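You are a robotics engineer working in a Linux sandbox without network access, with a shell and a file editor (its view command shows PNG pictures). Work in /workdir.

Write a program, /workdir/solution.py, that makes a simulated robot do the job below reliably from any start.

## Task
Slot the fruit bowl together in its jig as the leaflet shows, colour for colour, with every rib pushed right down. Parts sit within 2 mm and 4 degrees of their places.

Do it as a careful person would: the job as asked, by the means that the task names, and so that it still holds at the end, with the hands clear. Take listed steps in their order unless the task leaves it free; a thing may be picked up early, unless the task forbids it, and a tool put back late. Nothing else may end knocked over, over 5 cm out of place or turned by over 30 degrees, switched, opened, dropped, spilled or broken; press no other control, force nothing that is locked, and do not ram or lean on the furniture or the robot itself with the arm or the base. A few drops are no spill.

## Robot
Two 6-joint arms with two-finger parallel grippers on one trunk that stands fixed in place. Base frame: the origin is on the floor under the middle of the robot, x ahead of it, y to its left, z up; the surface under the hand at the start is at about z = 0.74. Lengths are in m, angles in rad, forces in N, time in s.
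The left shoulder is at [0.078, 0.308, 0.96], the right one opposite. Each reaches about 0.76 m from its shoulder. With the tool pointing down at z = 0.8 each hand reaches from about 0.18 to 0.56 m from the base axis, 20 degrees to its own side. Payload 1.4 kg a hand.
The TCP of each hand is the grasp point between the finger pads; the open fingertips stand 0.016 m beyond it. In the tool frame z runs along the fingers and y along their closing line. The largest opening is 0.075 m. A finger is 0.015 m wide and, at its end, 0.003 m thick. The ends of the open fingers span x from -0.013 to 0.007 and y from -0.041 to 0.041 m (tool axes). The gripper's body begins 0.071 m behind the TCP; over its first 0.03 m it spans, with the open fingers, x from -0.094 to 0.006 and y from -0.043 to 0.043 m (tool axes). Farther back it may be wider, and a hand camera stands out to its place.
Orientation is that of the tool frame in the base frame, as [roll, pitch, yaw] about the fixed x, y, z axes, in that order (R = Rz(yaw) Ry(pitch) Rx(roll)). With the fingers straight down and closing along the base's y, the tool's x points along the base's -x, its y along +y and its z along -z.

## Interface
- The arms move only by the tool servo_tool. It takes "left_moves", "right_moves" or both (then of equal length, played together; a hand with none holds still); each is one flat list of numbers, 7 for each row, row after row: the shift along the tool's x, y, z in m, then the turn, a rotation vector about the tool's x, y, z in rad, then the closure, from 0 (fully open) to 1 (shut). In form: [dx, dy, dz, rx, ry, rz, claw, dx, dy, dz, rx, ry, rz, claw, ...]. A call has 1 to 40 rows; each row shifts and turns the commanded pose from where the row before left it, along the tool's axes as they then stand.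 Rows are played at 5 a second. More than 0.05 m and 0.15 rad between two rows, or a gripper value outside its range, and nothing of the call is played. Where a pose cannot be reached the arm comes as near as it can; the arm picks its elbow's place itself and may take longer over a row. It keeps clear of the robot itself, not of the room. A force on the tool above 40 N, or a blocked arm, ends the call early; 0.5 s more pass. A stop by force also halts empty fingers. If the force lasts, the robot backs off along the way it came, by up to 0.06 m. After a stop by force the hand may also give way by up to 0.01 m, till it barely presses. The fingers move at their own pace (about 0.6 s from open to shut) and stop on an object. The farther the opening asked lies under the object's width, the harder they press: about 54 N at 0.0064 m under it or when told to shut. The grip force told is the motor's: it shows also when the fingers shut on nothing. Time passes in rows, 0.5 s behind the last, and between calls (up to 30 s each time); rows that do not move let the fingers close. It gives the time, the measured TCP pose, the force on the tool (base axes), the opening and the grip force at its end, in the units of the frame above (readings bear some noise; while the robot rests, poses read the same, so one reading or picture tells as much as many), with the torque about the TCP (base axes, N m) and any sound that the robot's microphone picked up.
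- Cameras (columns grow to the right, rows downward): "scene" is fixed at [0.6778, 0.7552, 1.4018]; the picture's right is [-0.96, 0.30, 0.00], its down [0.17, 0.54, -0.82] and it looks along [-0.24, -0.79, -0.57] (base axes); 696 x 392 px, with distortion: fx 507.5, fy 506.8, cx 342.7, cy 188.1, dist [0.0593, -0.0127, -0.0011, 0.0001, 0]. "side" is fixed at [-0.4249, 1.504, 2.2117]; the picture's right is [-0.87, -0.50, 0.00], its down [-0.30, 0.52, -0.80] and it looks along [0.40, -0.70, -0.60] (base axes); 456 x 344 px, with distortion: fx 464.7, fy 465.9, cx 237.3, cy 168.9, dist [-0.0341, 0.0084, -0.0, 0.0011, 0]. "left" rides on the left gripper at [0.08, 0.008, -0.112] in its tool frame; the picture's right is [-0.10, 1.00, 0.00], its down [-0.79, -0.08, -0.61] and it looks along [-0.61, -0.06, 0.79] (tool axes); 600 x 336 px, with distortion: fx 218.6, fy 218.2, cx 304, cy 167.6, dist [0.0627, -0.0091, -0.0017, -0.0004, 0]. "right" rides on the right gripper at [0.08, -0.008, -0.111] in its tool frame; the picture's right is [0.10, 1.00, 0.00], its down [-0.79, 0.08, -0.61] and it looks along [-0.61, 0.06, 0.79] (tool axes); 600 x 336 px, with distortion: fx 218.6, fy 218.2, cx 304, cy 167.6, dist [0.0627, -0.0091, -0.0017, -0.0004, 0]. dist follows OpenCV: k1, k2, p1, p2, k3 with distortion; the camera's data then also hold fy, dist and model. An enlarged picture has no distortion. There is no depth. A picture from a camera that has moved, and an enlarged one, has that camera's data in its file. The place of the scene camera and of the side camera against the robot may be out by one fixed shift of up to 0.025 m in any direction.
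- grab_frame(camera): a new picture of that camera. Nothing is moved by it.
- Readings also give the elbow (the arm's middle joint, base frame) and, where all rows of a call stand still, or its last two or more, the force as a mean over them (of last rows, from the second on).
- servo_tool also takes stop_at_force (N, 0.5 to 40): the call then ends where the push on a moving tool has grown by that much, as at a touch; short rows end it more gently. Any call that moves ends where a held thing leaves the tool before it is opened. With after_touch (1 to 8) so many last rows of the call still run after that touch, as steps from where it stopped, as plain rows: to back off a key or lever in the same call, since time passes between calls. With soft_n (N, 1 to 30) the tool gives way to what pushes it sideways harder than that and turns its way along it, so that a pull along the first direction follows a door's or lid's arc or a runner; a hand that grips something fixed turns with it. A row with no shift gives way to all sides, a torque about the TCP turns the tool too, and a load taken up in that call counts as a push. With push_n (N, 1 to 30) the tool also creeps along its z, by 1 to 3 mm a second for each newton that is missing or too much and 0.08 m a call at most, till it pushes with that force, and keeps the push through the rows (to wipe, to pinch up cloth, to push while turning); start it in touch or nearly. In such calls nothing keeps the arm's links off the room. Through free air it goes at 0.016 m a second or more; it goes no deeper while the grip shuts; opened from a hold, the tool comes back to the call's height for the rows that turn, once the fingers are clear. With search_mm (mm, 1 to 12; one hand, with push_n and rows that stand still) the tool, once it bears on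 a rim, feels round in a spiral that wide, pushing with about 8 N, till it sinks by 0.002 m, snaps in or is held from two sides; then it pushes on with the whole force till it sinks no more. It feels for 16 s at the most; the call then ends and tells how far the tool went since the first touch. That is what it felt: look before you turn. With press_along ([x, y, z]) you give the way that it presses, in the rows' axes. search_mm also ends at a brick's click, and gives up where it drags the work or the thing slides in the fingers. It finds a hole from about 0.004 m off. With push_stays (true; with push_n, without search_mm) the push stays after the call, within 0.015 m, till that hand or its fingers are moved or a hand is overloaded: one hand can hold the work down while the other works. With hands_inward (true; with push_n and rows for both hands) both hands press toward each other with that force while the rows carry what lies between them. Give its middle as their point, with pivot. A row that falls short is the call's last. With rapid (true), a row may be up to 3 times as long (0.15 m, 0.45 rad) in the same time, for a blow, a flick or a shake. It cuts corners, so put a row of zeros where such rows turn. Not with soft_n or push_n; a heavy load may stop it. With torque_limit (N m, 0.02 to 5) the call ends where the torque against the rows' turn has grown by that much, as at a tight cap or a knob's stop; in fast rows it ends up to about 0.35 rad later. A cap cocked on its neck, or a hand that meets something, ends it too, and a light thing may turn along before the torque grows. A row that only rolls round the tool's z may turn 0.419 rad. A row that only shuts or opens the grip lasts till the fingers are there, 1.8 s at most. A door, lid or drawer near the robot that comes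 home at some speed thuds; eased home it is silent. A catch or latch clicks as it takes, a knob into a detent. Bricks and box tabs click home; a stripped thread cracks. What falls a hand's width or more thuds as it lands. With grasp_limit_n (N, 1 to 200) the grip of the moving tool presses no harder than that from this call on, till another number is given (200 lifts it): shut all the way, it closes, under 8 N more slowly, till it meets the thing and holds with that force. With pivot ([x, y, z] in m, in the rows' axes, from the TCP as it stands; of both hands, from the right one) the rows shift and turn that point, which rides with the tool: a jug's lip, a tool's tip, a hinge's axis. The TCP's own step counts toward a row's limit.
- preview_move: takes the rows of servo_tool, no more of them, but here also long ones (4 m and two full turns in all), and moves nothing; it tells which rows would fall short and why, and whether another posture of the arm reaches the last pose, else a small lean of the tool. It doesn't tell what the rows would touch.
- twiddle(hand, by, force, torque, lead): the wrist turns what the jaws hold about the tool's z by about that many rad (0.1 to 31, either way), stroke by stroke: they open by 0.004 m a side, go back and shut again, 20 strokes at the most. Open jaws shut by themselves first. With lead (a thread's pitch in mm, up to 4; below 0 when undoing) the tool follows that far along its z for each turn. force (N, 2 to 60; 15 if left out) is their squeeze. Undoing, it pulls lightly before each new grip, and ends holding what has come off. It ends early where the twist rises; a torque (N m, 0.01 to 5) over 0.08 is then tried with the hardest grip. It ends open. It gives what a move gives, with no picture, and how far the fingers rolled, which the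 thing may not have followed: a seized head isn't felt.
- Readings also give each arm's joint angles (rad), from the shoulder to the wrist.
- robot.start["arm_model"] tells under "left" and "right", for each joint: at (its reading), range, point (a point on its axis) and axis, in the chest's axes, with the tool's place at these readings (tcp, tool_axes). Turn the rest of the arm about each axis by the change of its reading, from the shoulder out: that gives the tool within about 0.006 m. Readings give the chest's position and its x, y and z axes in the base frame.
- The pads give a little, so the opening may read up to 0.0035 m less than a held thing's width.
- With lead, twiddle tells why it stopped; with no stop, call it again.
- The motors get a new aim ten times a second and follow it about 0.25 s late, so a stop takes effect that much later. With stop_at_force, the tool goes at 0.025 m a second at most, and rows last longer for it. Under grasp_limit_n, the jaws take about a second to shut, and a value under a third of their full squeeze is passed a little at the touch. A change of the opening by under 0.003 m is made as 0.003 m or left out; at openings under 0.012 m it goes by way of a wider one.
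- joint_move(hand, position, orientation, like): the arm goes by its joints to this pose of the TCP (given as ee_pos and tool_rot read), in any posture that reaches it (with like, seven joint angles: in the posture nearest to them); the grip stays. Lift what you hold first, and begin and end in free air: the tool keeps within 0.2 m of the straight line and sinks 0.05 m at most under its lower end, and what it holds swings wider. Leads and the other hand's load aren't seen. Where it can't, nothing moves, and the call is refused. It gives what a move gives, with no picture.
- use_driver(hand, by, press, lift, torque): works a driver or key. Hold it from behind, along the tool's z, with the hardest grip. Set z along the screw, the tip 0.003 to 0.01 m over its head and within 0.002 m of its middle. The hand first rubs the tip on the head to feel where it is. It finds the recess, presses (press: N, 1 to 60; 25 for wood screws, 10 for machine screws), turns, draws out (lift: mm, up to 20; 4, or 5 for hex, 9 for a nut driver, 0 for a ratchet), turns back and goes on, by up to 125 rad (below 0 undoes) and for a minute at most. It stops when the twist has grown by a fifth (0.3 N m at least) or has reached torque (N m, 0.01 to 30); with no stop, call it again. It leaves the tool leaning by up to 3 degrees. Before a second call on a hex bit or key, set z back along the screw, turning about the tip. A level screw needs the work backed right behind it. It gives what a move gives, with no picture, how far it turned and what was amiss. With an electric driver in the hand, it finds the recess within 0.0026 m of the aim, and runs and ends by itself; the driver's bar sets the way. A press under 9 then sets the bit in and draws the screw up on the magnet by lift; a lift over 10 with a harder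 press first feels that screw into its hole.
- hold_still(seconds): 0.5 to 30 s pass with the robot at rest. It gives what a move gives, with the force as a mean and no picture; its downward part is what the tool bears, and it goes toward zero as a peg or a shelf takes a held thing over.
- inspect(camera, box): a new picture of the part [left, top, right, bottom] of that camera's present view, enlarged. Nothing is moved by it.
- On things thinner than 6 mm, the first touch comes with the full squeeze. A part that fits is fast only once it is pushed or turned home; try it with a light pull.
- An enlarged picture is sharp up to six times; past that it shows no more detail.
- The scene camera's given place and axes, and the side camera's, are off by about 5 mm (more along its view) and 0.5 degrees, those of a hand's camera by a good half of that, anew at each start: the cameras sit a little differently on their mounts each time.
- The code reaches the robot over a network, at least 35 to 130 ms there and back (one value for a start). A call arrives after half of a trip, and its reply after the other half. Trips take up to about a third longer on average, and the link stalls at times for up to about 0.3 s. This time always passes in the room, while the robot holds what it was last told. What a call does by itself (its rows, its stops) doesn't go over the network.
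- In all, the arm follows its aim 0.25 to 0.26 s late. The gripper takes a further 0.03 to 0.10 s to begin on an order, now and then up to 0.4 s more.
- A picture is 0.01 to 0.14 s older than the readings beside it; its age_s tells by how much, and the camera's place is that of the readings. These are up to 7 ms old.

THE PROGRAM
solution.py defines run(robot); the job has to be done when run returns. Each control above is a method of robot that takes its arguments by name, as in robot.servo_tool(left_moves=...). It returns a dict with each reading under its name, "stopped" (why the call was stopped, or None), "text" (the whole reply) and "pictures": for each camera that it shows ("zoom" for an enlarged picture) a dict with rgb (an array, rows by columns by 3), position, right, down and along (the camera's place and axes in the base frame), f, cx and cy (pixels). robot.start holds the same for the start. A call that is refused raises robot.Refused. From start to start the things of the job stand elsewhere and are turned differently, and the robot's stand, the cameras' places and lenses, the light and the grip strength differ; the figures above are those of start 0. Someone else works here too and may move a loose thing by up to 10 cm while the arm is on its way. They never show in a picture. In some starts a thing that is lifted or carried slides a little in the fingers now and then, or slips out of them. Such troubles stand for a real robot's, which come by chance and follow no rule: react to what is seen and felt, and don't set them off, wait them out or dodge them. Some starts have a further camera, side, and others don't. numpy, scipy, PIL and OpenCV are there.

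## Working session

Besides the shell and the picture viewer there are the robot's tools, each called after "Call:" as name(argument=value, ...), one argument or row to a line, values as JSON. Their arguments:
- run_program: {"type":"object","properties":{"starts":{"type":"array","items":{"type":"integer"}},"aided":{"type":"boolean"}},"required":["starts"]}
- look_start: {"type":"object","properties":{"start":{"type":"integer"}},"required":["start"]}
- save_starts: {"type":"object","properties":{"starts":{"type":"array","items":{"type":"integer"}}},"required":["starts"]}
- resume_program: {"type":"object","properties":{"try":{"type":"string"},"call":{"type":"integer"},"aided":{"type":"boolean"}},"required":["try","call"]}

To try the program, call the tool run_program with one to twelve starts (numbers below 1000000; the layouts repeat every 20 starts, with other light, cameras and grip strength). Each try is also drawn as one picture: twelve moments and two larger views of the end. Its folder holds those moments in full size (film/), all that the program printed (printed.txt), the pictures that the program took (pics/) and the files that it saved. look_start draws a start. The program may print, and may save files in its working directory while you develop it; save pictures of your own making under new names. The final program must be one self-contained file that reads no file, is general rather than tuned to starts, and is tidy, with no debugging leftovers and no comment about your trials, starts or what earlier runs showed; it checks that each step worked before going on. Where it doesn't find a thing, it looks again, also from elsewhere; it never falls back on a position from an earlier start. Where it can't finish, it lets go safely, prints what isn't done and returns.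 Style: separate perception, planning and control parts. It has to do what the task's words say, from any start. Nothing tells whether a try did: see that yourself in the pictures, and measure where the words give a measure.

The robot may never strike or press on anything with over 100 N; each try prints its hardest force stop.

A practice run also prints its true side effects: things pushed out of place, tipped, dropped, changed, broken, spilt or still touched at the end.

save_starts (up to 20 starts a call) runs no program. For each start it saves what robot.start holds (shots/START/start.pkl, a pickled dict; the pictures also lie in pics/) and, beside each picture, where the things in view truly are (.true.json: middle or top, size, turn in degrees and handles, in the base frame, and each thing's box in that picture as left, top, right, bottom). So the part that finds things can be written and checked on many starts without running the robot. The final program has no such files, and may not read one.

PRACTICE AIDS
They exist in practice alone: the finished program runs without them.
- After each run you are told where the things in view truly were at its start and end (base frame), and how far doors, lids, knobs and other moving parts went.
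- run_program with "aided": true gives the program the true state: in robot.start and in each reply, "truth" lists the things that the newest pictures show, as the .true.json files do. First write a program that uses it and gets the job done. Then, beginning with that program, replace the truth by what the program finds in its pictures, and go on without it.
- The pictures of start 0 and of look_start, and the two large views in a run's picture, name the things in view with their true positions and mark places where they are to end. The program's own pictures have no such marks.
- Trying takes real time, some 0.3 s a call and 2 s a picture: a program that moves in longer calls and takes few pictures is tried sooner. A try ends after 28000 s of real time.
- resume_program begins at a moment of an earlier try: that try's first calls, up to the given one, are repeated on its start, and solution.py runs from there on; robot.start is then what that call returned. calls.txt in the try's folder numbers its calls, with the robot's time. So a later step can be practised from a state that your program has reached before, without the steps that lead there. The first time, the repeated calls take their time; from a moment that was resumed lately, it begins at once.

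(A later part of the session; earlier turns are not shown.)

```bash
cd /workdir && cat src/f_plan.py
```

```text
# ======================================================================================
# Planning: room and reach
# ======================================================================================

AMPLE = 30 * MM


def tool_pose(position, heading, tilt):
    """The fingers point down, swung by `tilt` toward `heading`; the camera is behind them."""
    return frame(position, turn(Z * heading) @ turn(-Y * tilt) @ np.diag([-1.0, 1.0, -1.0]))


def corners(solids):
    return np.concatenate([solid.corners for solid in solids])


def nearby(points, pose, distance):
    return points[np.linalg.norm(points - pose[:3, 3], axis=1) < distance]


def clearance(solids, pose, points):
    """The least distance (m) between convex solids at this pose and the points, or AMPLE if that is less."""
    extent, local = corners(solids).T, pose[:3, :3].T @ points.T - (pose[:3, 3] @ pose[:3, :3])[:, None]
    close = (local > extent.min(1, keepdims=True) - AMPLE) & (local < extent.max(1, keepdims=True) + AMPLE)
    local = local[:, close.all(0)].T
    return min([AMPLE] + [solid.distance(local) for solid in solids])


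def room(solids, pose, points):
    """The clearance from the points and from the table."""
    return min(carry(pose, corners(solids))[:, 2].min() - TABLE_HEIGHT, clearance(solids, pose, points))


def crowding(distance, least=1.5 * MM):
    return np.inf if distance < least else (max(0, 10 - distance / MM) / 3.5) ** 2


def strain(arm, tools):
    """How awkward these tool poses are for an arm: 0 if easy, infinite if out of reach."""
    q, miss = arm.calibration.posture(tools, arm.chain.rest)
    margin = np.minimum(q - arm.chain.low, arm.chain.high - q)
    cost = ((np.maximum(0, 0.25 - margin) / 0.15) ** 2).sum(-1)
    cost = cost + (np.maximum(0, 1.05 - q[..., 2]) / 0.2) ** 2 + (np.maximum(0, 0.85 - q[..., 2]) / 0.1) ** 2
    return np.where(miss < 0.5 * MM, cost, np.inf)


def ranked(costs):
    """The indices of the finite costs, the lowest first."""
    return np.argsort(costs)[:np.isfinite(costs).sum()]


def rest_pose(arm):
    return tool_pose((0.28, 0.36 * arm.outward, TABLE_HEIGHT + 0.24), -30 * arm.outward * DEG, 12 * DEG)


def jostling(arm, tools):
    """How much an arm at these tool poses would be in the way of the other, also as that lowers a rib."""
    other = arm.partner
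    points = np.concatenate([other.chain.limb(other.q) - Z * drop * MM for drop in ((0, 40, 80) if other.rib else (0,))])
    own = arm.chain.limb(arm.calibration.posture(tools, arm.chain.rest)[0])
    return (np.maximum(0, 165 * MM - np.linalg.norm(own[:, :, None] - points, axis=-1).min((1, 2))) / (12 * MM)) ** 2


def gaze(arm, target, heading, elevation, distance):
    """The tool pose whose camera sees the target from so far off, in the half of its picture free of fingers."""
    tool = tool_pose((0, 0, 0), heading, 70 * DEG - elevation)
    sight = turn(Z * heading) @ (np.cos(elevation), 0, -np.sin(elevation))
    tool[:3, 3] = target - distance * sight - (tool @ arm.calibration.told_mount)[:3, 3]
    return tool


def vantage(arm, target, points, inward, elevation, distance, normal=None):
    """An easy pose, clear of the points, from which the camera sees the target about as wished (degrees, mm).

    A face with the given normal is not to be seen edge-on.
    """
    tools, costs = [], []
    for aside, up, back in itertools.product(range(-50, 51, 10), (-6, 0, 8, 16), (-40, 0, 40, 80)):
        heading = (aside - inward * arm.outward) * DEG
        tools.append(gaze(arm, target, heading, (elevation + up) * DEG, (distance + back) * MM))
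        costs.append((aside / 20) ** 2 + (up / 10) ** 2 + (back / (50 if back > 0 else 25)) ** 2)
    tools = np.array(tools)
    costs = costs + strain(arm, tools) + jostling(arm, tools)
    if normal is not None:
        sights = (tools @ arm.calibration.told_mount)[:, :3, 3] - target
        costs += (np.maximum(0, 0.45 - np.abs(sights @ normal) / np.linalg.norm(sights, axis=1)) / 0.1) ** 2
    return next((tools[k] for k in ranked(costs) if room(gripper(WIDEST).solids, tools[k], points) >= AMPLE), None)


def travel_room(arm, tool, points):
    """The room round the hand and the rib in it, if it were at this pose."""
    space = room(arm.body.solids, tool, points)
    return min(space, room([arm.rib.pattern.hull], tool @ inv(arm.hold()), points)) if arm.rib else space


def ways(arm, goal, points):
    """Gives rows of postures that lead up, across and down to the goal; low and roomy ones first."""
    calibration, start, wanted = arm.calibration, arm.body.pose, 20 * MM
    middles = [None] + [calibration.posture(raised(rest_pose(arm), 0.04) @ spin(Z, twist * DEG))[0] for twist in (0, -50, 50)]

    def leg(end, height):
        """The postures from an end upward, as far as it is in reach, and how much of the end's room they keep."""
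        q, miss = calibration.posture(np.array([end] + line(end, raised(end, max(0, height - end[2, 3])), 12)))
        q = q[:max(1, np.argmax(np.r_[miss, 1] > (6 + 2.5 * np.arange(len(q) + 1)) * MM))]
        spaces = [travel_room(arm, tool, points) for tool in calibration.tool(q)]
        return q, min(spaces) / min(spaces[0], wanted) if spaces[0] > 5 * MM else 1.0

    tight = []
    for middle, height in itertools.product(middles, min(start[2, 3], goal[2, 3]) + np.arange(0, 200, 20) * MM):
        if middle is None or height > max(start[2, 3], goal[2, 3]) + 40 * MM:
            (up, kept_up), (down, kept_down) = leg(start, height), leg(goal, height)
            stops = [up[-1], down[-1]] if middle is None else [up[-1], middle, down[-1]]
            across = np.concatenate([np.linspace(a, b, 2 + int(np.abs(b - a).max() / 0.04)) for a, b in zip(stops, stops[1:])])
            share = min(kept_up, kept_down, *(travel_room(arm, tool, points) / wanted for tool in calibration.tool(across)))
            way = np.r_[up, across, down[::-1]]
            if share > 0.85:
                note("way", arm.side, round(share, 2), round(height, 3), middle is not None)
                yield way
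            elif share > 0.25:
                tight.append((share, way))
    for share, way in sorted(tight, key=lambda entry: -entry[0]):
        note("way tight", arm.side, round(share, 2))
        yield way


def correction(jacobian, error, tolerance):
    """The joint turns that best remove an error, leaving alone joints whose friction would do more harm than good."""
    J, error = jacobian / tolerance[:, None], error / tolerance
    harm = (J ** 2).sum(0) * (np.array([1.6, 4, 3, 2, 2, 2]) * 1e-3) ** 2
    best = np.inf, None
    for chosen in map(np.array, itertools.product((0, 1), repeat=6)):
        K = J * chosen
        turns = np.linalg.solve(K.T @ K + np.eye(6) / 0.2 ** 2, K.T @ error)
        cost = ((error - K @ turns) ** 2).sum() + harm @ chosen
        if cost < best[0] and chosen.any():
            best = cost, turns
    return best[1]


# ======================================================================================
# Planning: holds on a rib (tool poses in the rib's frame) and its route to the seat
# ======================================================================================

# How much wider (mm) than the rib the fingers stand to pick it up, to hand it over and to let it go in the bowl.
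PICK_PLAY, TIGHT_PLAY, HANDOVER_PLAY, RELEASE_PLAY = 14, 6, 24, 8


def span(pattern, hold):
    """How wide (mm) the rib is between the fingers."""
    x = fingertip(hold)[0] / MM
    return THICKNESS if by_faces(hold) else round((pattern.top(x) - pattern.bottom(x)) * abs(hold[2, 1]))


def backed(hold, distance):
    """The pose, so far off, from which the open fingers slide onto a hold."""
    return raised(hold, distance) if by_faces(hold) and hold[2, 2] < -0.4 else hold @ shift(z=-distance)


def pinch(x, z, tilt):
    """The hold by the faces with the fingertips at this place (mm) that heads along the rib's x."""
    return tool_pose((x * MM, 0, z * MM), 0, tilt * DEG) @ shift(z=-FINGERTIP * MM)


@functools.cache
def pinches(pattern):
    """The holds from above, by which a rib can be set in, and their costs."""
    holds, costs = [], []
    for tilt, x, bite in itertools.product(range(0, 61, 5), np.arange(-110.5, 52, 8.5), (10, 14, 20)):
        hold = pinch(x, pattern.top(x) - bite, tilt)
        space = clearance(gripper(THICKNESS + HANDOVER_PLAY).housing, hold, pattern.solid.points)
        on_slot = pattern.kind == "long" and np.abs(pattern.crossings - x).min() < 6 and bite < 20
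        if abs(x) < pattern.half_length - 20 and space > 4 * MM and not on_slot:
            holds.append(hold)
            costs.append(crowding(space) + ((20 - bite) / 8) ** 2 + ((tilt - 25) / 22) ** 2)
    return np.array(holds), np.array(costs)


@functools.cache
def rescue_holds(pattern):
    """Holds for a rib that has fallen, by its faces from any side or by its edges, and their costs."""
    holds, costs = [], []
    for x in np.arange(-136, 137, 17):
        top, bottom = pattern.top(x), pattern.bottom(x)
        if abs(x) > pattern.half_length - 8 or np.abs(pattern.crossings - x).min() < 6:
            continue
        for tilt, z in itertools.product(range(0, 360, 15), (top - 9, (top + bottom) / 2, bottom + 9)):
            hold = pinch(x, z, tilt)
            along, _, up = hold[:3, 3] / MM + hold[:3, 2] * (FINGERTIP - 8)
            if abs(along) < pattern.half_length and pattern.bottom(along) < up < pattern.top(along):
                holds.append(hold)
                costs.append((x / 80) ** 2 + 2 * (z != (top + bottom) / 2))
        slopes = np.arctan([pattern.top(x + 1) - top, pattern.bottom(x + 1) - bottom])
        if np.ptp(slopes) < 24 * DEG:
            middle = shift(x * MM, 0, (top + bottom) / 2 * MM) @ spin(Y, -slopes.mean()) @ spin(X, 90 * DEG)
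            for heading, tilt, beyond in itertools.product((0, np.pi), range(-20, 51, 10), (0, 7)):
                depth = THICKNESS / 2 + beyond - 6.5 * abs(np.sin(tilt * DEG))
                holds.append(middle @ tool_pose((0, 0, -depth * MM), heading, tilt * DEG) @ shift(z=-FINGERTIP * MM))
                costs.append((x / 45) ** 2 + (tilt / 30) ** 2 + 2 * (beyond == 0))
    spaces = [clearance(gripper(WIDEST).housing, hold, pattern.solid.points) for hold in holds]
    return np.array(holds), np.add(costs, [crowding(space, 6 * MM) for space in spaces])


@dataclasses.dataclass
class Grasp:
    """How a hand takes a rib. The fingers right a leaning rib as they shut, turning it by `righting`."""

    hold: np.ndarray
    opening: int
    righting: np.ndarray = dataclasses.field(default_factory=lambda: np.eye(4))

    def tool(self, pose, back=0.0):
        return pose @ self.righting @ backed(self.hold, back)


def righted(holds, angle):
    """For each hold, the rib's turn about its length between the fingers."""
    pivots = np.tile(np.eye(4), (len(holds), 1, 1))
    pivots[:, :3, 3] = (holds @ shift(z=(FINGERTIP - 7) * MM))[:, :3, 3]
    return pivots @ spin(X, angle) @ inv(pivots)


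def leaning(seat, height, lean):
    """A rib's pose so high over its seat, leaning as far toward `lean` as the combs allow there."""
    engaged = max(0.1, COMB_HEIGHT - COMB_FLOOR - CHAMFER - height / MM)
    most = 0.9 * (SLOT - THICKNESS) / engaged
    pivot = shift(z=COMB_FLOOR * MM)
    return raised(seat, height) @ pivot @ spin(X, np.clip(lean, -most, most)) @ inv(pivot)


def way_in(pattern, seat, lean, high, low, sway):
    """The rib's poses from one height over its seat down to another, swaying lengthwise so as not to catch.

    With no sway asked for, it sways only a little, where a blunt tooth has to find its way.
    """
    heights = np.r_[np.arange(high, low, -1.5 * MM), low]
    catch = pattern.blunt_height() or -np.inf
    sways = sway * (heights > low + 2 * MM) if sway else 1.5 * MM * (np.abs(heights - catch) < 5.5 * MM)
    return [leaning(seat, height, lean) @ shift(x=(-1) ** k * sways[k]) for k, height in enumerate(heights)]


def release_height(pattern, tool, points):
    """How high over this pose the fingers stop, so as to keep clear of the points with the rib well in its slots."""
    most = 0.42 * pattern.entry_heights()[1]
    solids = gripper(THICKNESS + RELEASE_PLAY).solids
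    return next((h for h in np.arange(0, most, MM) if room(solids, raised(tool, h), points) > 0.5 * MM), most)


def passing(holds):
    """Roughly the cost of a handover from each of these holds (rows) to each, the hands facing each other."""
    ahead = carry(holds, corners(gripper(THICKNESS + HANDOVER_PLAY).solids))[..., 0].max(1)
    apart = -np.add.outer(ahead, ahead) / MM
    cost = Route.HANDOVER + (np.maximum(0, 45 - apart) / 15) ** 2 + (fingertip(holds)[:, :1] / (120 * MM)) ** 2
    return np.where(apart > 20, cost, np.inf)


@functools.cache
def attitudes():
    """Ways in which a rib may be held out, and how much each departs from upright."""
    angles = np.array(list(itertools.product(range(-180, 180, 15), (-50, -25, 0, 25, 50), range(0, 360, 10))))
    poses = np.tile(np.eye(4), (len(angles), 1, 1))
    poses[:, :3, :3] = Rotation.from_euler("xyz", angles, degrees=True).as_matrix()
    return poses, (angles[:, 0] / 90) ** 2 + (angles[:, 1] / 20) ** 2


def unease(arm, hold):
    """For each of the attitudes, a first guess at how badly it suits an arm with this hold."""
    easy = tool_pose((0, 0, 0), -75 * arm.outward * DEG, 25 * DEG)
    turned = easy[:3, :3].T @ attitudes()[0][:, :3, :3] @ hold[:3, :3]
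    return 5 * (1 - turned[:, 2, 2]) + 2 * (1 - turned[:, 1, 1])


class Route:
    """The best ways for a rib to get to its seat, from where it is or from a hold, by handovers if need be."""

    HANDOVER, RESCUE = 3.5, 20

    def __init__(self, arms, pattern, seat, jig, points):
        self.arms, self.pattern, self.points = arms, pattern, points
        self.holds, self.costs = pinches(pattern)
        self.near = nearby(points, seat, 0.2)
        self.spots = jig.pose[:3, 3] + np.array(list(itertools.product((-120, -80, -40), (-80, -40, 0, 40, 80), (105, 160)))) * MM
        self.spot_costs = (((self.spots - jig.pose[:3, 3]) / MM - (-70, 0, 105)) ** 2 / (80 ** 2, 100 ** 2, 50 ** 2)).sum(1)
        # A long rib may lean as it enters the combs, which spares the arm some reach.
        leans = np.array((0, -4, 4, -8, 8, -12, 12) if pattern.kind == "long" else (0,)) * DEG
        self.entries = [(pose, lean) for pose in (seat, seat @ FLIP) for lean in leans]
        self.passing = passing(self.holds)
        own = {arm: self.setting(arm, self.holds).min(0) + self.costs for arm in arms}
        self.onward = {arm: np.minimum(own[arm], self.costs + (self.passing + own[arm.partner]).min(1)) for arm in arms}

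    def setting(self, arm, holds, least=1.5 * MM):
        """The cost of setting the rib in by each entry (rows) with each hold."""
        gate, solids = self.pattern.entry_heights()[1], gripper(THICKNESS + RELEASE_PLAY).solids
        table = np.array([strain(arm, leaning(seat, gate, lean) @ holds) + 0.8 * abs(lean) / DEG for seat, lean in self.entries])
        lifts = (0, 4) if self.pattern.kind == "long" else (4, 8, 11)
        for k in ranked(table.min(0)):
            row = table[:, k].argmin()
            tool = self.entries[row][0] @ holds[k]
            cost = min(crowding(room(solids, raised(tool, lift * MM), self.near), least) + (lift / 7) ** 2 for lift in lifts)
            table[:, k] = np.where(np.arange(len(table)) == row, table[row, k] + cost, np.inf)
        return table + (fingertip(holds)[:, 0] / (45 * MM)) ** 2

    def pick(self, arm, pose, holds, costs, angles, shunned):
        """The cost and the best grasp on the rib at this pose among these holds, with it righted by one of the angles."""
        near, own = nearby(self.points, pose, 0.33), self.pattern.solid.points
        rightings = np.concatenate([righted(holds, angle * DEG) for angle in angles])
        costs = np.add.outer((np.array(angles) / 15) ** 2, costs).ravel()
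        angles, holds = np.repeat(angles, len(holds)), np.tile(holds, (len(angles), 1, 1))
        tools = pose @ rightings @ holds
        upright = np.abs(tools[:, 2, 1]) < np.abs((pose @ holds)[:, 2, 1])
        costs[(tools[:, 2, 2] > -0.15) | (angles != 0) & ~(upright & by_faces(holds))] = np.inf
        costs += (np.maximum(0, tools[:, 2, 2] + 0.55) / 0.07) ** 2
        for tool in shunned:
            costs += 10 * np.exp(-((gap(tool, tools) / sigma(70, 40)) ** 2).sum(1))
        usable = ranked(costs)
        if len(usable):
            costs[usable] += strain(arm, tools[usable])
        best = np.inf, None
        for k, (play, extra) in itertools.product(ranked(costs), ((PICK_PLAY, 0), (TIGHT_PLAY, 8))):
            if costs[k] + extra >= best[0]:
                continue
            grasp = Grasp(holds[k], span(self.pattern, holds[k]) + play + round(16 * abs(np.tan(angles[k] * DEG))), rightings[k])
            solids, space = gripper(grasp.opening).solids, AMPLE
            for back in np.array([2, 20, 45]) * MM:
                if space > -MM:
                    space = min(space, room(solids, grasp.tool(pose, back), near))
                    if angles[k]:
                        space = min(space, clearance(solids, grasp.tool(np.eye(4), back), own) + 2 * MM)
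            cost = costs[k] + extra + crowding(space, -MM) * (1 if space > 1.5 * MM else 4)
            if cost < best[0] and np.isfinite(strain(arm, grasp.tool(pose, 45 * MM))):
                best = cost, grasp
        return best

    def best_pick(self, rib, failures):
        """The best (arm, rib pose, grasp) to pick the rib up with, unlike the (arm, tool pose) pairs that failed."""
        odd_holds, odd_costs = rescue_holds(self.pattern)
        best, choice = np.inf, None
        for fallen, arm, pose in itertools.product((False, True), self.arms, (rib.pose, rib.pose @ FLIP)):
            onward = np.minimum(self.onward[arm], (self.passing + self.onward[arm.partner]).min(1))
            holds, costs, angles = self.holds, self.costs + np.minimum(onward, self.RESCUE), [0]
            if fallen:
                holds, costs = np.r_[holds, odd_holds], np.r_[costs, odd_costs + self.RESCUE]
                angles = [0, -15, 15, -30, 30, -45, 45]
            if not fallen or best > self.RESCUE:
                cost, grasp = self.pick(arm, pose, holds, costs, angles, [tool for by, tool in failures if by is arm])
                if cost < best:
                    best, choice = cost, (arm, pose, grasp)
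        note("pick cost %.1f" % best)
        return choice

    def meeting(self, giver, given, taken):
        """The cost and the pose of the best place in free air to hand the rib over from one hold to another."""
        taker, (poses, costs) = giver.partner, attitudes()
        costs = costs + unease(giver, given) + unease(taker, taken)
        chosen = np.argsort(costs)[:24]
        places = np.concatenate([frame(spot) @ poses[chosen] for spot in self.spots])
        costs = np.add.outer(self.spot_costs, costs[chosen] - costs.min()).ravel()
        wrists = [(places @ hold @ shift(z=-0.2))[:, 1, 3] for hold in (given, taken)]
        costs[(wrists[0] - wrists[1]) * giver.outward < 0.17] = np.inf
        for arm, hold, back in itertools.product((giver, taker), (given, taken), (0, 45 * MM)):
            usable = ranked(costs)
            if (arm is giver) == (hold is given) and len(usable):
                costs[usable] += strain(arm, places[usable] @ backed(hold, back))
        for k in ranked(costs):
            parts = [([self.pattern.hull], places[k])] + [(gripper(WIDEST).solids, places[k] @ hold) for hold in (given, taken)]
            if all(room(solids, pose, self.points) > 22 * MM for solids, pose in parts):
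                return costs[k], places[k]
        return np.inf, None

    def handover(self, giver, given):
        """The cost of the best handover from this hold on, its place and the other hand's hold."""
        taker, holds = giver.partner, np.r_[self.holds, FLIP @ self.holds]
        costs = self.HANDOVER + np.tile(self.onward[taker], 2)
        giving = Body(gripper(min(WIDEST, span(self.pattern, given) + HANDOVER_PLAY)).solids)
        before, after = giving.points(given), giving.points(backed(given, 40 * MM))
        solids, guesses = gripper(THICKNESS + HANDOVER_PLAY).solids, np.zeros(len(holds))
        attitude_costs = attitudes()[1] + unease(giver, given)
        for k in ranked(costs):
            space = min(clearance(solids, holds[k], np.r_[before, after]), clearance(solids, backed(holds[k], 45 * MM), before))
            costs[k] += ((AMPLE - space) / (6 * MM)) ** 2 if space > 15 * MM else np.inf
            guesses[k] = (attitude_costs + unease(taker, holds[k])).min()
        best = np.inf, np.inf, None, None
        for tried, k in enumerate(ranked(costs + guesses)[:400:4]):
            if best[2] is None or tried < 10 and costs[k] + guesses[k] < best[0] - 1:
                effort, place = self.meeting(giver, given, holds[k])
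                best = min(best, (costs[k] + guesses[k] + effort, costs[k], place, holds[k]), key=lambda entry: entry[0])
        note("handover %.1f %.1f" % best[:2])
        return best[1:]

    def next_step(self, arm, hold):
        """What to do with the rib in this hold: ("set in", seat, lean), ("hand over", place, hold) or (None,)."""
        direct = self.setting(arm, hold[None], least=-MM)[:, 0] if by_faces(hold) else np.array([np.inf])
        note("next step %.1f" % direct.min(), arm.side, fingertip(hold) / MM)
        if not direct.min() < self.HANDOVER + self.onward[arm.partner].min() + 2:
            cost, place, taken = self.handover(arm, hold)
            if cost + 2 < direct.min():
                return "hand over", place, taken
        return ("set in", *self.entries[direct.argmin()]) if np.isfinite(direct.min()) else (None,)


def next_task(scene, put_off):
    """The next (rib, seat) in the leaflet's order; ribs that were put off and seats that are covered come later."""
    def rank(task):
        rib, seat = task
        loose = [other.points() for other in scene.ribs if other is not rib and other not in scene.seats]
        covered = any(clearance([rib.pattern.hull], raised(seat, height * MM), points) < 0
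                      for points in loose for height in (0, 25, 50))
        return not any(hand.rib is rib for hand in scene.hands), covered, put_off.count(rib)

    vacancies = scene.vacancies()
    return min(((rib, seat) for pattern, seat in vacancies for rib in scene.ribs
                if pattern.kind == vacancies[0][0].kind and rib.pattern is pattern and rib not in scene.seats), key=rank)


def pressing_pose(arms, rib, points):
    """The best (arm, tool pose) to touch the rib's higher half with shut fingertips; None if there is no way."""
    best, choice = np.inf, None
    for arm, pose in itertools.product(arms, (rib.pose, rib.pose @ FLIP)):
        wish = np.clip(pose[2, 0] / (0.5 * DEG), -1, 1) * 70
        places = [(x, tilt) for x in np.arange(-102, 103, 17) for tilt in range(0, 51, 10)
                  if np.abs(rib.pattern.crossings - x).min() > 6 and abs(x) < rib.pattern.half_length - 10]
        tools = pose @ np.array([pinch(x, rib.pattern.top(x), tilt) for x, tilt in places])
        costs = strain(arm, tools) + [((x - wish) / 30) ** 2 + (tilt / 25) ** 2 for x, tilt in places]
        for tool, cost in zip(tools, costs):
            if cost < best and room(gripper(0).solids, raised(tool, 8 * MM), np.r_[points, rib.points()]) > 2 * MM:
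                best, choice = cost, (arm, tool)
    return choice


def resting_place(arm, points):
    """A tool pose that has the held rib lying as flat as it can on a free part of the table; None if there is none."""
    hull, solids, poses = arm.rib.pattern.hull, arm.body.solids, attitudes()[0]
    poses = poses[(poses @ arm.hold())[:, 2, 2] < -0.6]
    poses = poses[np.argsort(np.ptp(carry(poses, hull.corners)[..., 2], axis=1))[:72]]
    lowest = np.minimum(carry(poses, hull.corners)[..., 2].min(1), carry(poses @ arm.hold(), corners(solids))[..., 2].min(1))
    poses[:, 2, 3] = TABLE_HEIGHT - lowest
    spots = grid(range(300, 580, 40), np.arange(-240, 541, 60) * arm.outward, 0)
    places = np.concatenate([frame(spot) @ poses for spot in spots])
    tools = places @ arm.hold()
    costs = strain(arm, tools) + 5 * np.linalg.norm(tools[:, :3, 3] - arm.body.pose[:3, 3], axis=1)
    costs[carry(places, hull.corners)[..., 0].min(1) < TABLE_EDGE + 50 * MM] = np.inf
    return next((tools[k] for k in ranked(costs)
                 if min(clearance([hull], places[k], points), clearance(solids, tools[k], points)) > 25 * MM), None)
```

```bash
cd /workdir && cat src/g_control.py src/e_chain.py
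```

```text
# ======================================================================================
# Control: one arm
# ======================================================================================

class Trouble(Exception):
    """A step did not work."""


class Hopeless(Exception):
    """A step did not work, and to try again would not help."""


class Arm(Hand):
    """Moves one hand to true poses, making up for the friction in its soft joints."""

    LAG = np.array([4.5, 15, 9, 7, 9, 7]) * 1e-3

    def __init__(self, robot, side):
        super().__init__(robot.start, side)
        self.robot = robot
        self.aim, self.lag = self.q, np.array([-self.LAG, self.LAG])
        self.take_aim()

    def take_aim(self):
        """Makes the commanded pose a known one: the pose that the hand has."""
        with contextlib.suppress(self.robot.Refused):
            reply = self.robot.joint_move(hand=self.side, position=list(self.reading[0]),
                                          orientation=list(self.reading[1]), like=list(self.angles))
            note("  take aim", self.side, (self.aim - self.q) * 1000)
            self.aim = self.q
            self.read(reply)
            self.update()

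    def rows(self, poses):
        return np.c_[gap(poses[:-1], poses[1:]), np.full(len(poses) - 1, 1 - self.opening / WIDEST)]

    def can_follow(self, postures):
        """Asks the robot whether the arm would get through these postures without meeting itself or the other."""
        some = postures[np.linspace(0, len(postures) - 1, min(len(postures), 36)).astype(int)]
        rows = self.rows(self.chain.forward(np.r_[[self.aim], some]))
        try:
            return "fall short" not in self.robot.preview_move(**{f"{self.side}_moves": rows.ravel().tolist()})["text"]
        except self.robot.Refused:
            return False

    def play(self, aims):
        """Commands these postures, one a row."""
        poses = [self.chain.forward(self.aim)]
        for pose in self.chain.forward(np.array(aims)):
            poses += line(poses[-1], pose, 45, 8)
        rows = self.rows(np.array(poses))
        for part in np.array_split(rows, (len(rows) + 39) // 40):
            reply = self.robot.servo_tool(**{f"{self.side}_moves": part.ravel().tolist()})
            fault = reply["stopped"] or ("out of reach" in reply["text"] and "the pose is out of reach")
            if fault:
                break
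        self.aim = aims[-1]
        for arm in (self, self.partner):
            arm.read(reply)
            arm.update()
            if fault:
                arm.aim = arm.q
                arm.take_aim()
        keep("play", self, reply)
        for arm in (self, self.partner):
            if arm.rib and arm.width <= THICKNESS / 2:
                rib, arm.rib = arm.rib, None
                rib.lost = True
                raise Trouble(f"the {rib.pattern.name} slipped out of the {arm.side} hand")
        if fault:
            raise Trouble(f"the {self.side} arm's move ended early ({fault})")

    def set_opening(self, opening):
        self.opening = min(opening, WIDEST)
        self.play([self.aim] * 2)

    def let_go(self, play):
        self.rib = None
        self.set_opening(self.width + play)

    def follow(self, postures, speed=25, free=True):
        """Goes through these postures, gently at both ends, at up to `speed` mm a row."""
        path = np.r_[[self.q], postures]
        poses = self.chain.forward(path)
        length = np.r_[0, np.cumsum(np.linalg.norm(gap(poses[:-1], poses[1:]) * (1, 1, 1, 0.2, 0.2, 0.2), axis=1))]
        pace = np.linspace(0, 1, int(1.5 * length[-1] / (speed * MM)) + 3)
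        stations = length[-1] * pace ** 2 * (3 - 2 * pace)
        path = np.transpose([np.interp(stations, length, angles) for angles in path.T])
        lead, swing = np.clip(self.aim - self.q, *self.lag), self.lag[1] - self.lag[0]
        stroke, aims = np.zeros(6), []
        for before, q in zip(path, path[1:]):
            lead = np.clip(lead + swing * (q - before) / 0.002, *self.lag)
            stroke = np.clip(stroke + (q - before) / 0.004, -1, 1)
            aims.append(q + lead)
            self.calibration.moved(before)
        self.play(aims)
        if free:
            self.learn_lag(np.where(np.abs(stroke) == 1, stroke, 0))

    def move(self, tools, speed=25, free=True):
        """Goes through these true tool poses."""
        self.follow(self.calibration.posture(np.array(tools))[0], speed, free)

    def move_straight(self, tool, speed=12, free=True):
        self.move(line(self.body.pose, tool, 5), speed, free)

    def rise(self, height):
        self.move_straight(raised(self.body.pose, height), 15, free=False)

    def learn_lag(self, sense):
        for joint in np.flatnonzero(sense):
            way = int(sense[joint] > 0)
            seen = np.clip(sense[joint] * (self.aim - self.q)[joint], 0, 2.2 * self.LAG[joint])
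            self.lag[way, joint] += 0.3 * (sense[joint] * seen - self.lag[way, joint])

    def settle(self, goal, tolerance, tries):
        """Brings the held rib, or else the tool, toward a pose close by, till it is within the tolerance."""
        attached = inv(self.hold()) if self.rib else np.eye(4)
        for _ in range(tries):
            error = gap(self.body.pose @ attached, goal)
            note("  settle", self.side, error / U6)
            if (np.abs(error) < tolerance).all():
                return
            turns = correction(self.chain.jacobian(self.q, attached)[1], error, tolerance)
            sense = np.where(np.abs(turns) > 4e-4, np.sign(turns), 0)
            play = self.calibration.play + sense * self.calibration.BACKLASH
            lead = np.clip(sense * (self.aim - self.q), np.abs(self.lag[(sense > 0).astype(int), range(6)]), 3 * self.LAG)
            aim = np.where(sense == 0, (self.q + self.lag.mean(0) + self.aim) / 2, self.q + turns + play + sense * lead)
            self.play([(aim + self.aim) / 2, aim])

    def view(self, focus=None):
        """A picture of the hand's camera, enlarged round the points `focus` if they are given."""
        if focus is None:
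            picture = self.robot.grab_frame(camera=self.side)["pictures"][self.side]
        else:
            size = np.array(self.camera["rgb"].shape[1::-1])
            seen = carry(inv(self.eye.pose), focus)
            pixels = seen[:, :2] / np.maximum(seen[:, 2:], NEAR) * self.camera["f"] + (self.camera["cx"], self.camera["cy"])
            extent = size * np.clip(((pixels.max(0) - pixels.min(0) + 16) / size).max(), 0.25, 0.9)
            low = np.clip((pixels.max(0) + pixels.min(0) - extent) / 2, 0, size - extent)
            box = np.r_[low, low + extent].round().astype(int).tolist()
            picture = self.robot.inspect(camera=self.side, box=box)["pictures"]["zoom"]
        self.q = self.chain.posture(camera_pose(picture) @ inv(self.calibration.told_mount), self.q)
        self.update()
        return View(picture, self.eye, picture["f"] / self.camera["f"])


# ======================================================================================
# Perception: where the hands truly are
# ======================================================================================

class Chain:
    """An arm's six joints as the robot tells them. The methods also take whole arrays of postures."""

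    STRAIGHTEST_ELBOW = 0.45

    def __init__(self, start, side):
        model = start["arm_model"][side]
        chest = frame(start["chest position"], np.transpose(start["chest axes"]))
        self.used = [k for k, axis in enumerate(model["axis"]) if np.any(axis)]
        self.rest = np.array(model["at"])[self.used]
        self.low, self.high = np.array(model["range"])[self.used].T + np.array([[0.02], [-0.02]])
        self.low[2] = self.STRAIGHTEST_ELBOW
        axes = np.array(model["axis"])[self.used] @ chest[:3, :3].T
        self.axes = axes / np.linalg.norm(axes, axis=1)[:, None]
        self.points = carry(chest, np.array(model["point"])[self.used])
        self.twists = np.zeros((6, 4, 4))
        self.twists[:, :3, :3] = np.cross(np.eye(3), self.axes[:, None])
        self.twists[:, :3, 3] = np.cross(self.points, self.axes)
        self.tool = chest @ frame(model["tcp"], Rotation.from_matrix(np.transpose(model["tool_axes"])).as_matrix())

    def links(self, q):
        """The tool's pose, and each joint's axis and a point on it."""
        angles = (q - self.rest)[..., None, None]
        moves = np.eye(4) + np.sin(angles) * self.twists + (1 - np.cos(angles)) * (self.twists @ self.twists)
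        for k in range(1, 6):
            moves[..., k, :, :] = moves[..., k - 1, :, :] @ moves[..., k, :, :]
        axes = (moves[..., :3, :3] @ self.axes[:, :, None])[..., 0]
        points = (moves[..., :3, :3] @ self.points[:, :, None])[..., 0] + moves[..., :3, 3]
        return moves[..., 5, :, :] @ self.tool, axes, points

    def forward(self, q):
        return self.links(q)[0]

    def limb(self, q):
        """Points along the middle of the forearm, the wrist and the hand."""
        T, _, points = self.links(q)
        nodes = np.concatenate([points[..., 2:, :], (T @ (-0.044, 0, -0.06, 1))[..., None, :3]], axis=-2)
        return np.concatenate(np.linspace(nodes[..., :-1, :], nodes[..., 1:, :], 8), axis=-2)

    def jacobian(self, q, attached=np.eye(4)):
        """The pose of a frame on the tool, and its step (in its own axes) for a turn of each joint."""
        T, axes, points = self.links(q)
        T = T @ attached
        R = T[..., :3, :3]
        return T, np.swapaxes(np.concatenate([np.cross(axes, T[..., None, :3, 3] - points) @ R, axes @ R], -1), -1, -2)

    def solve(self, target, q):
        """The postures nearest to these tool poses, found from q on, and how far (m) each falls short."""
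        scale = np.r_[1, 1, 1, 0.3, 0.3, 0.3]
        q = np.broadcast_to(q, target.shape[:-2] + (6,))
        for _ in range(40):
            T, J = self.jacobian(q)
            error, J = gap(T, target) * scale, J * scale[:, None]
            Jt = np.swapaxes(J, -1, -2)
            pull, free = (Jt @ error[..., None])[..., 0], np.ones(q.shape, bool)
            for _ in range(2):
                H = Jt @ J * free[..., None] * free[..., None, :] + 5e-5 * np.eye(6)
                step = np.linalg.solve(H, (pull * free)[..., None])[..., 0]
                free &= ~(((q <= self.low) & (step < 0)) | ((q >= self.high) & (step > 0)))
            size = np.abs(step).max(-1, keepdims=True)
            q = np.clip(q + step * np.minimum(1, 0.4 / (size + 1e-12)), self.low, self.high)
            if size.max() < 1e-5:
                break
        return q, np.linalg.norm(error, axis=-1)

    def posture(self, tool, q):
        """The posture close to q that has exactly this tool pose."""
        for _ in range(3):
            T, J = self.jacobian(q)
            q = q + np.linalg.solve(J.T @ J + 1e-5 * np.eye(6), J.T @ gap(T, tool))
        return q

    def load(self, q):
        """Roughly the torque (N m) that the arm's weight puts on each joint."""
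        T, axes, points = self.links(q)
        centres = [points[..., 1:3, :].mean(-2), points[..., 2:4, :].mean(-2), points[..., 4, :],
                   (T @ (-0.044, 0, -0.12, 1))[..., :3]]
        return sum(weight * (np.cross(centre[..., None, :] - points, -Z) * axes).sum(-1) * (np.arange(6) <= last)
                   for centre, weight, last in zip(centres, (13.7, 9.8, 4.9, 8.8), (1, 2, 4, 5)))


class Calibration:
    """Learns from the hand camera's fixes how an arm's true pose differs from its motor readings.

    A Kalman filter estimates the joints' offsets, their give under load, the camera's mount, the
    arm's place against the table and a slack in each joint that holds only near the present posture.
    """

    OFFSET, GIVE, SLACK, MOUNT, STAND = (slice(6 * k, 6 * k + 6) for k in range(5))
    SLACK_SIZE = 0.002
    BACKLASH = np.array([2.7, 0, 0, 0, 0.6, 1.0]) * 1e-3

    def __init__(self, chain, mount, q):
        self.chain, self.told_mount, self.q = chain, mount, q
        self.play = np.zeros(6)
        self.state = np.zeros(30)
        self.state[self.OFFSET] = (0, -0.007, -0.015, 0, 0, 0)
        self.state[self.GIVE] = (0, 0.001, 0.003, 0.006, 0.02, 0)
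        self.covariance = np.diag(np.r_[0.012, 0.01, 0.012, 0.03, 0.03, 0.04, 1e-4, 5e-4, 0.002, 0.005, 0.02, 1e-3,
                                        np.full(6, self.SLACK_SIZE), sigma(2.5, 0.2), sigma((15, 15, 2), (0.2, 0.3, 0.7))] ** 2)

    def moved(self, q):
        """Follows the motors to the posture q."""
        self.play = np.clip(self.play - (q - self.q), -self.BACKLASH, self.BACKLASH)
        kept = np.ones(30)
        kept[self.SLACK] = np.exp(-np.abs(q - self.q).max() / 0.3)
        self.state *= kept
        self.covariance = self.covariance * np.outer(kept, kept) + np.diag((1 - kept ** 2) * self.SLACK_SIZE ** 2)
        self.q = q

    def error(self, q, state):
        return state[self.OFFSET] + state[self.GIVE] * self.chain.load(q) + state[self.SLACK] + self.play

    def mount(self):
        return self.told_mount @ nudge(self.state[self.MOUNT])

    def tool(self, q=None, state=None):
        q, state = self.q if q is None else q, self.state if state is None else state
        return nudge(state[self.STAND]) @ self.chain.forward(q + self.error(q, state))

    def eye(self, state=None):
        state = self.state if state is None else state
        return self.tool(state=state) @ self.told_mount @ nudge(state[self.MOUNT])

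    def posture(self, tool, near=None):
        """The motor angles that bring the tool truly to these poses, and how far each falls short."""
        q, miss = self.chain.solve(inv(nudge(self.state[self.STAND])) @ tool, self.q if near is None else near)
        return q - self.error(q, self.state), miss

    def sensitivity(self):
        eye = self.eye()
        return gap(eye, np.array([self.eye(self.state + step) for step in np.eye(30) * 1e-5])).T / 1e-5

    def doubt(self):
        H = self.sensitivity()
        return np.sqrt(np.diag(H @ self.covariance @ H.T))

    def learn(self, eye, covariance):
        self.covariance[self.SLACK, self.SLACK] += np.eye(6) * 0.0015 ** 2
        before = self.state.copy()
        for _ in range(3):
            H = self.sensitivity()
            noise = 4 * covariance + np.diag(sigma(0.15, 0.03) ** 2)
            gain = self.covariance @ H.T @ inv(H @ self.covariance @ H.T + noise)
            self.state = before + gain @ (gap(self.eye(), eye) + H @ (self.state - before))
        self.covariance = self.covariance - gain @ H @ self.covariance
```

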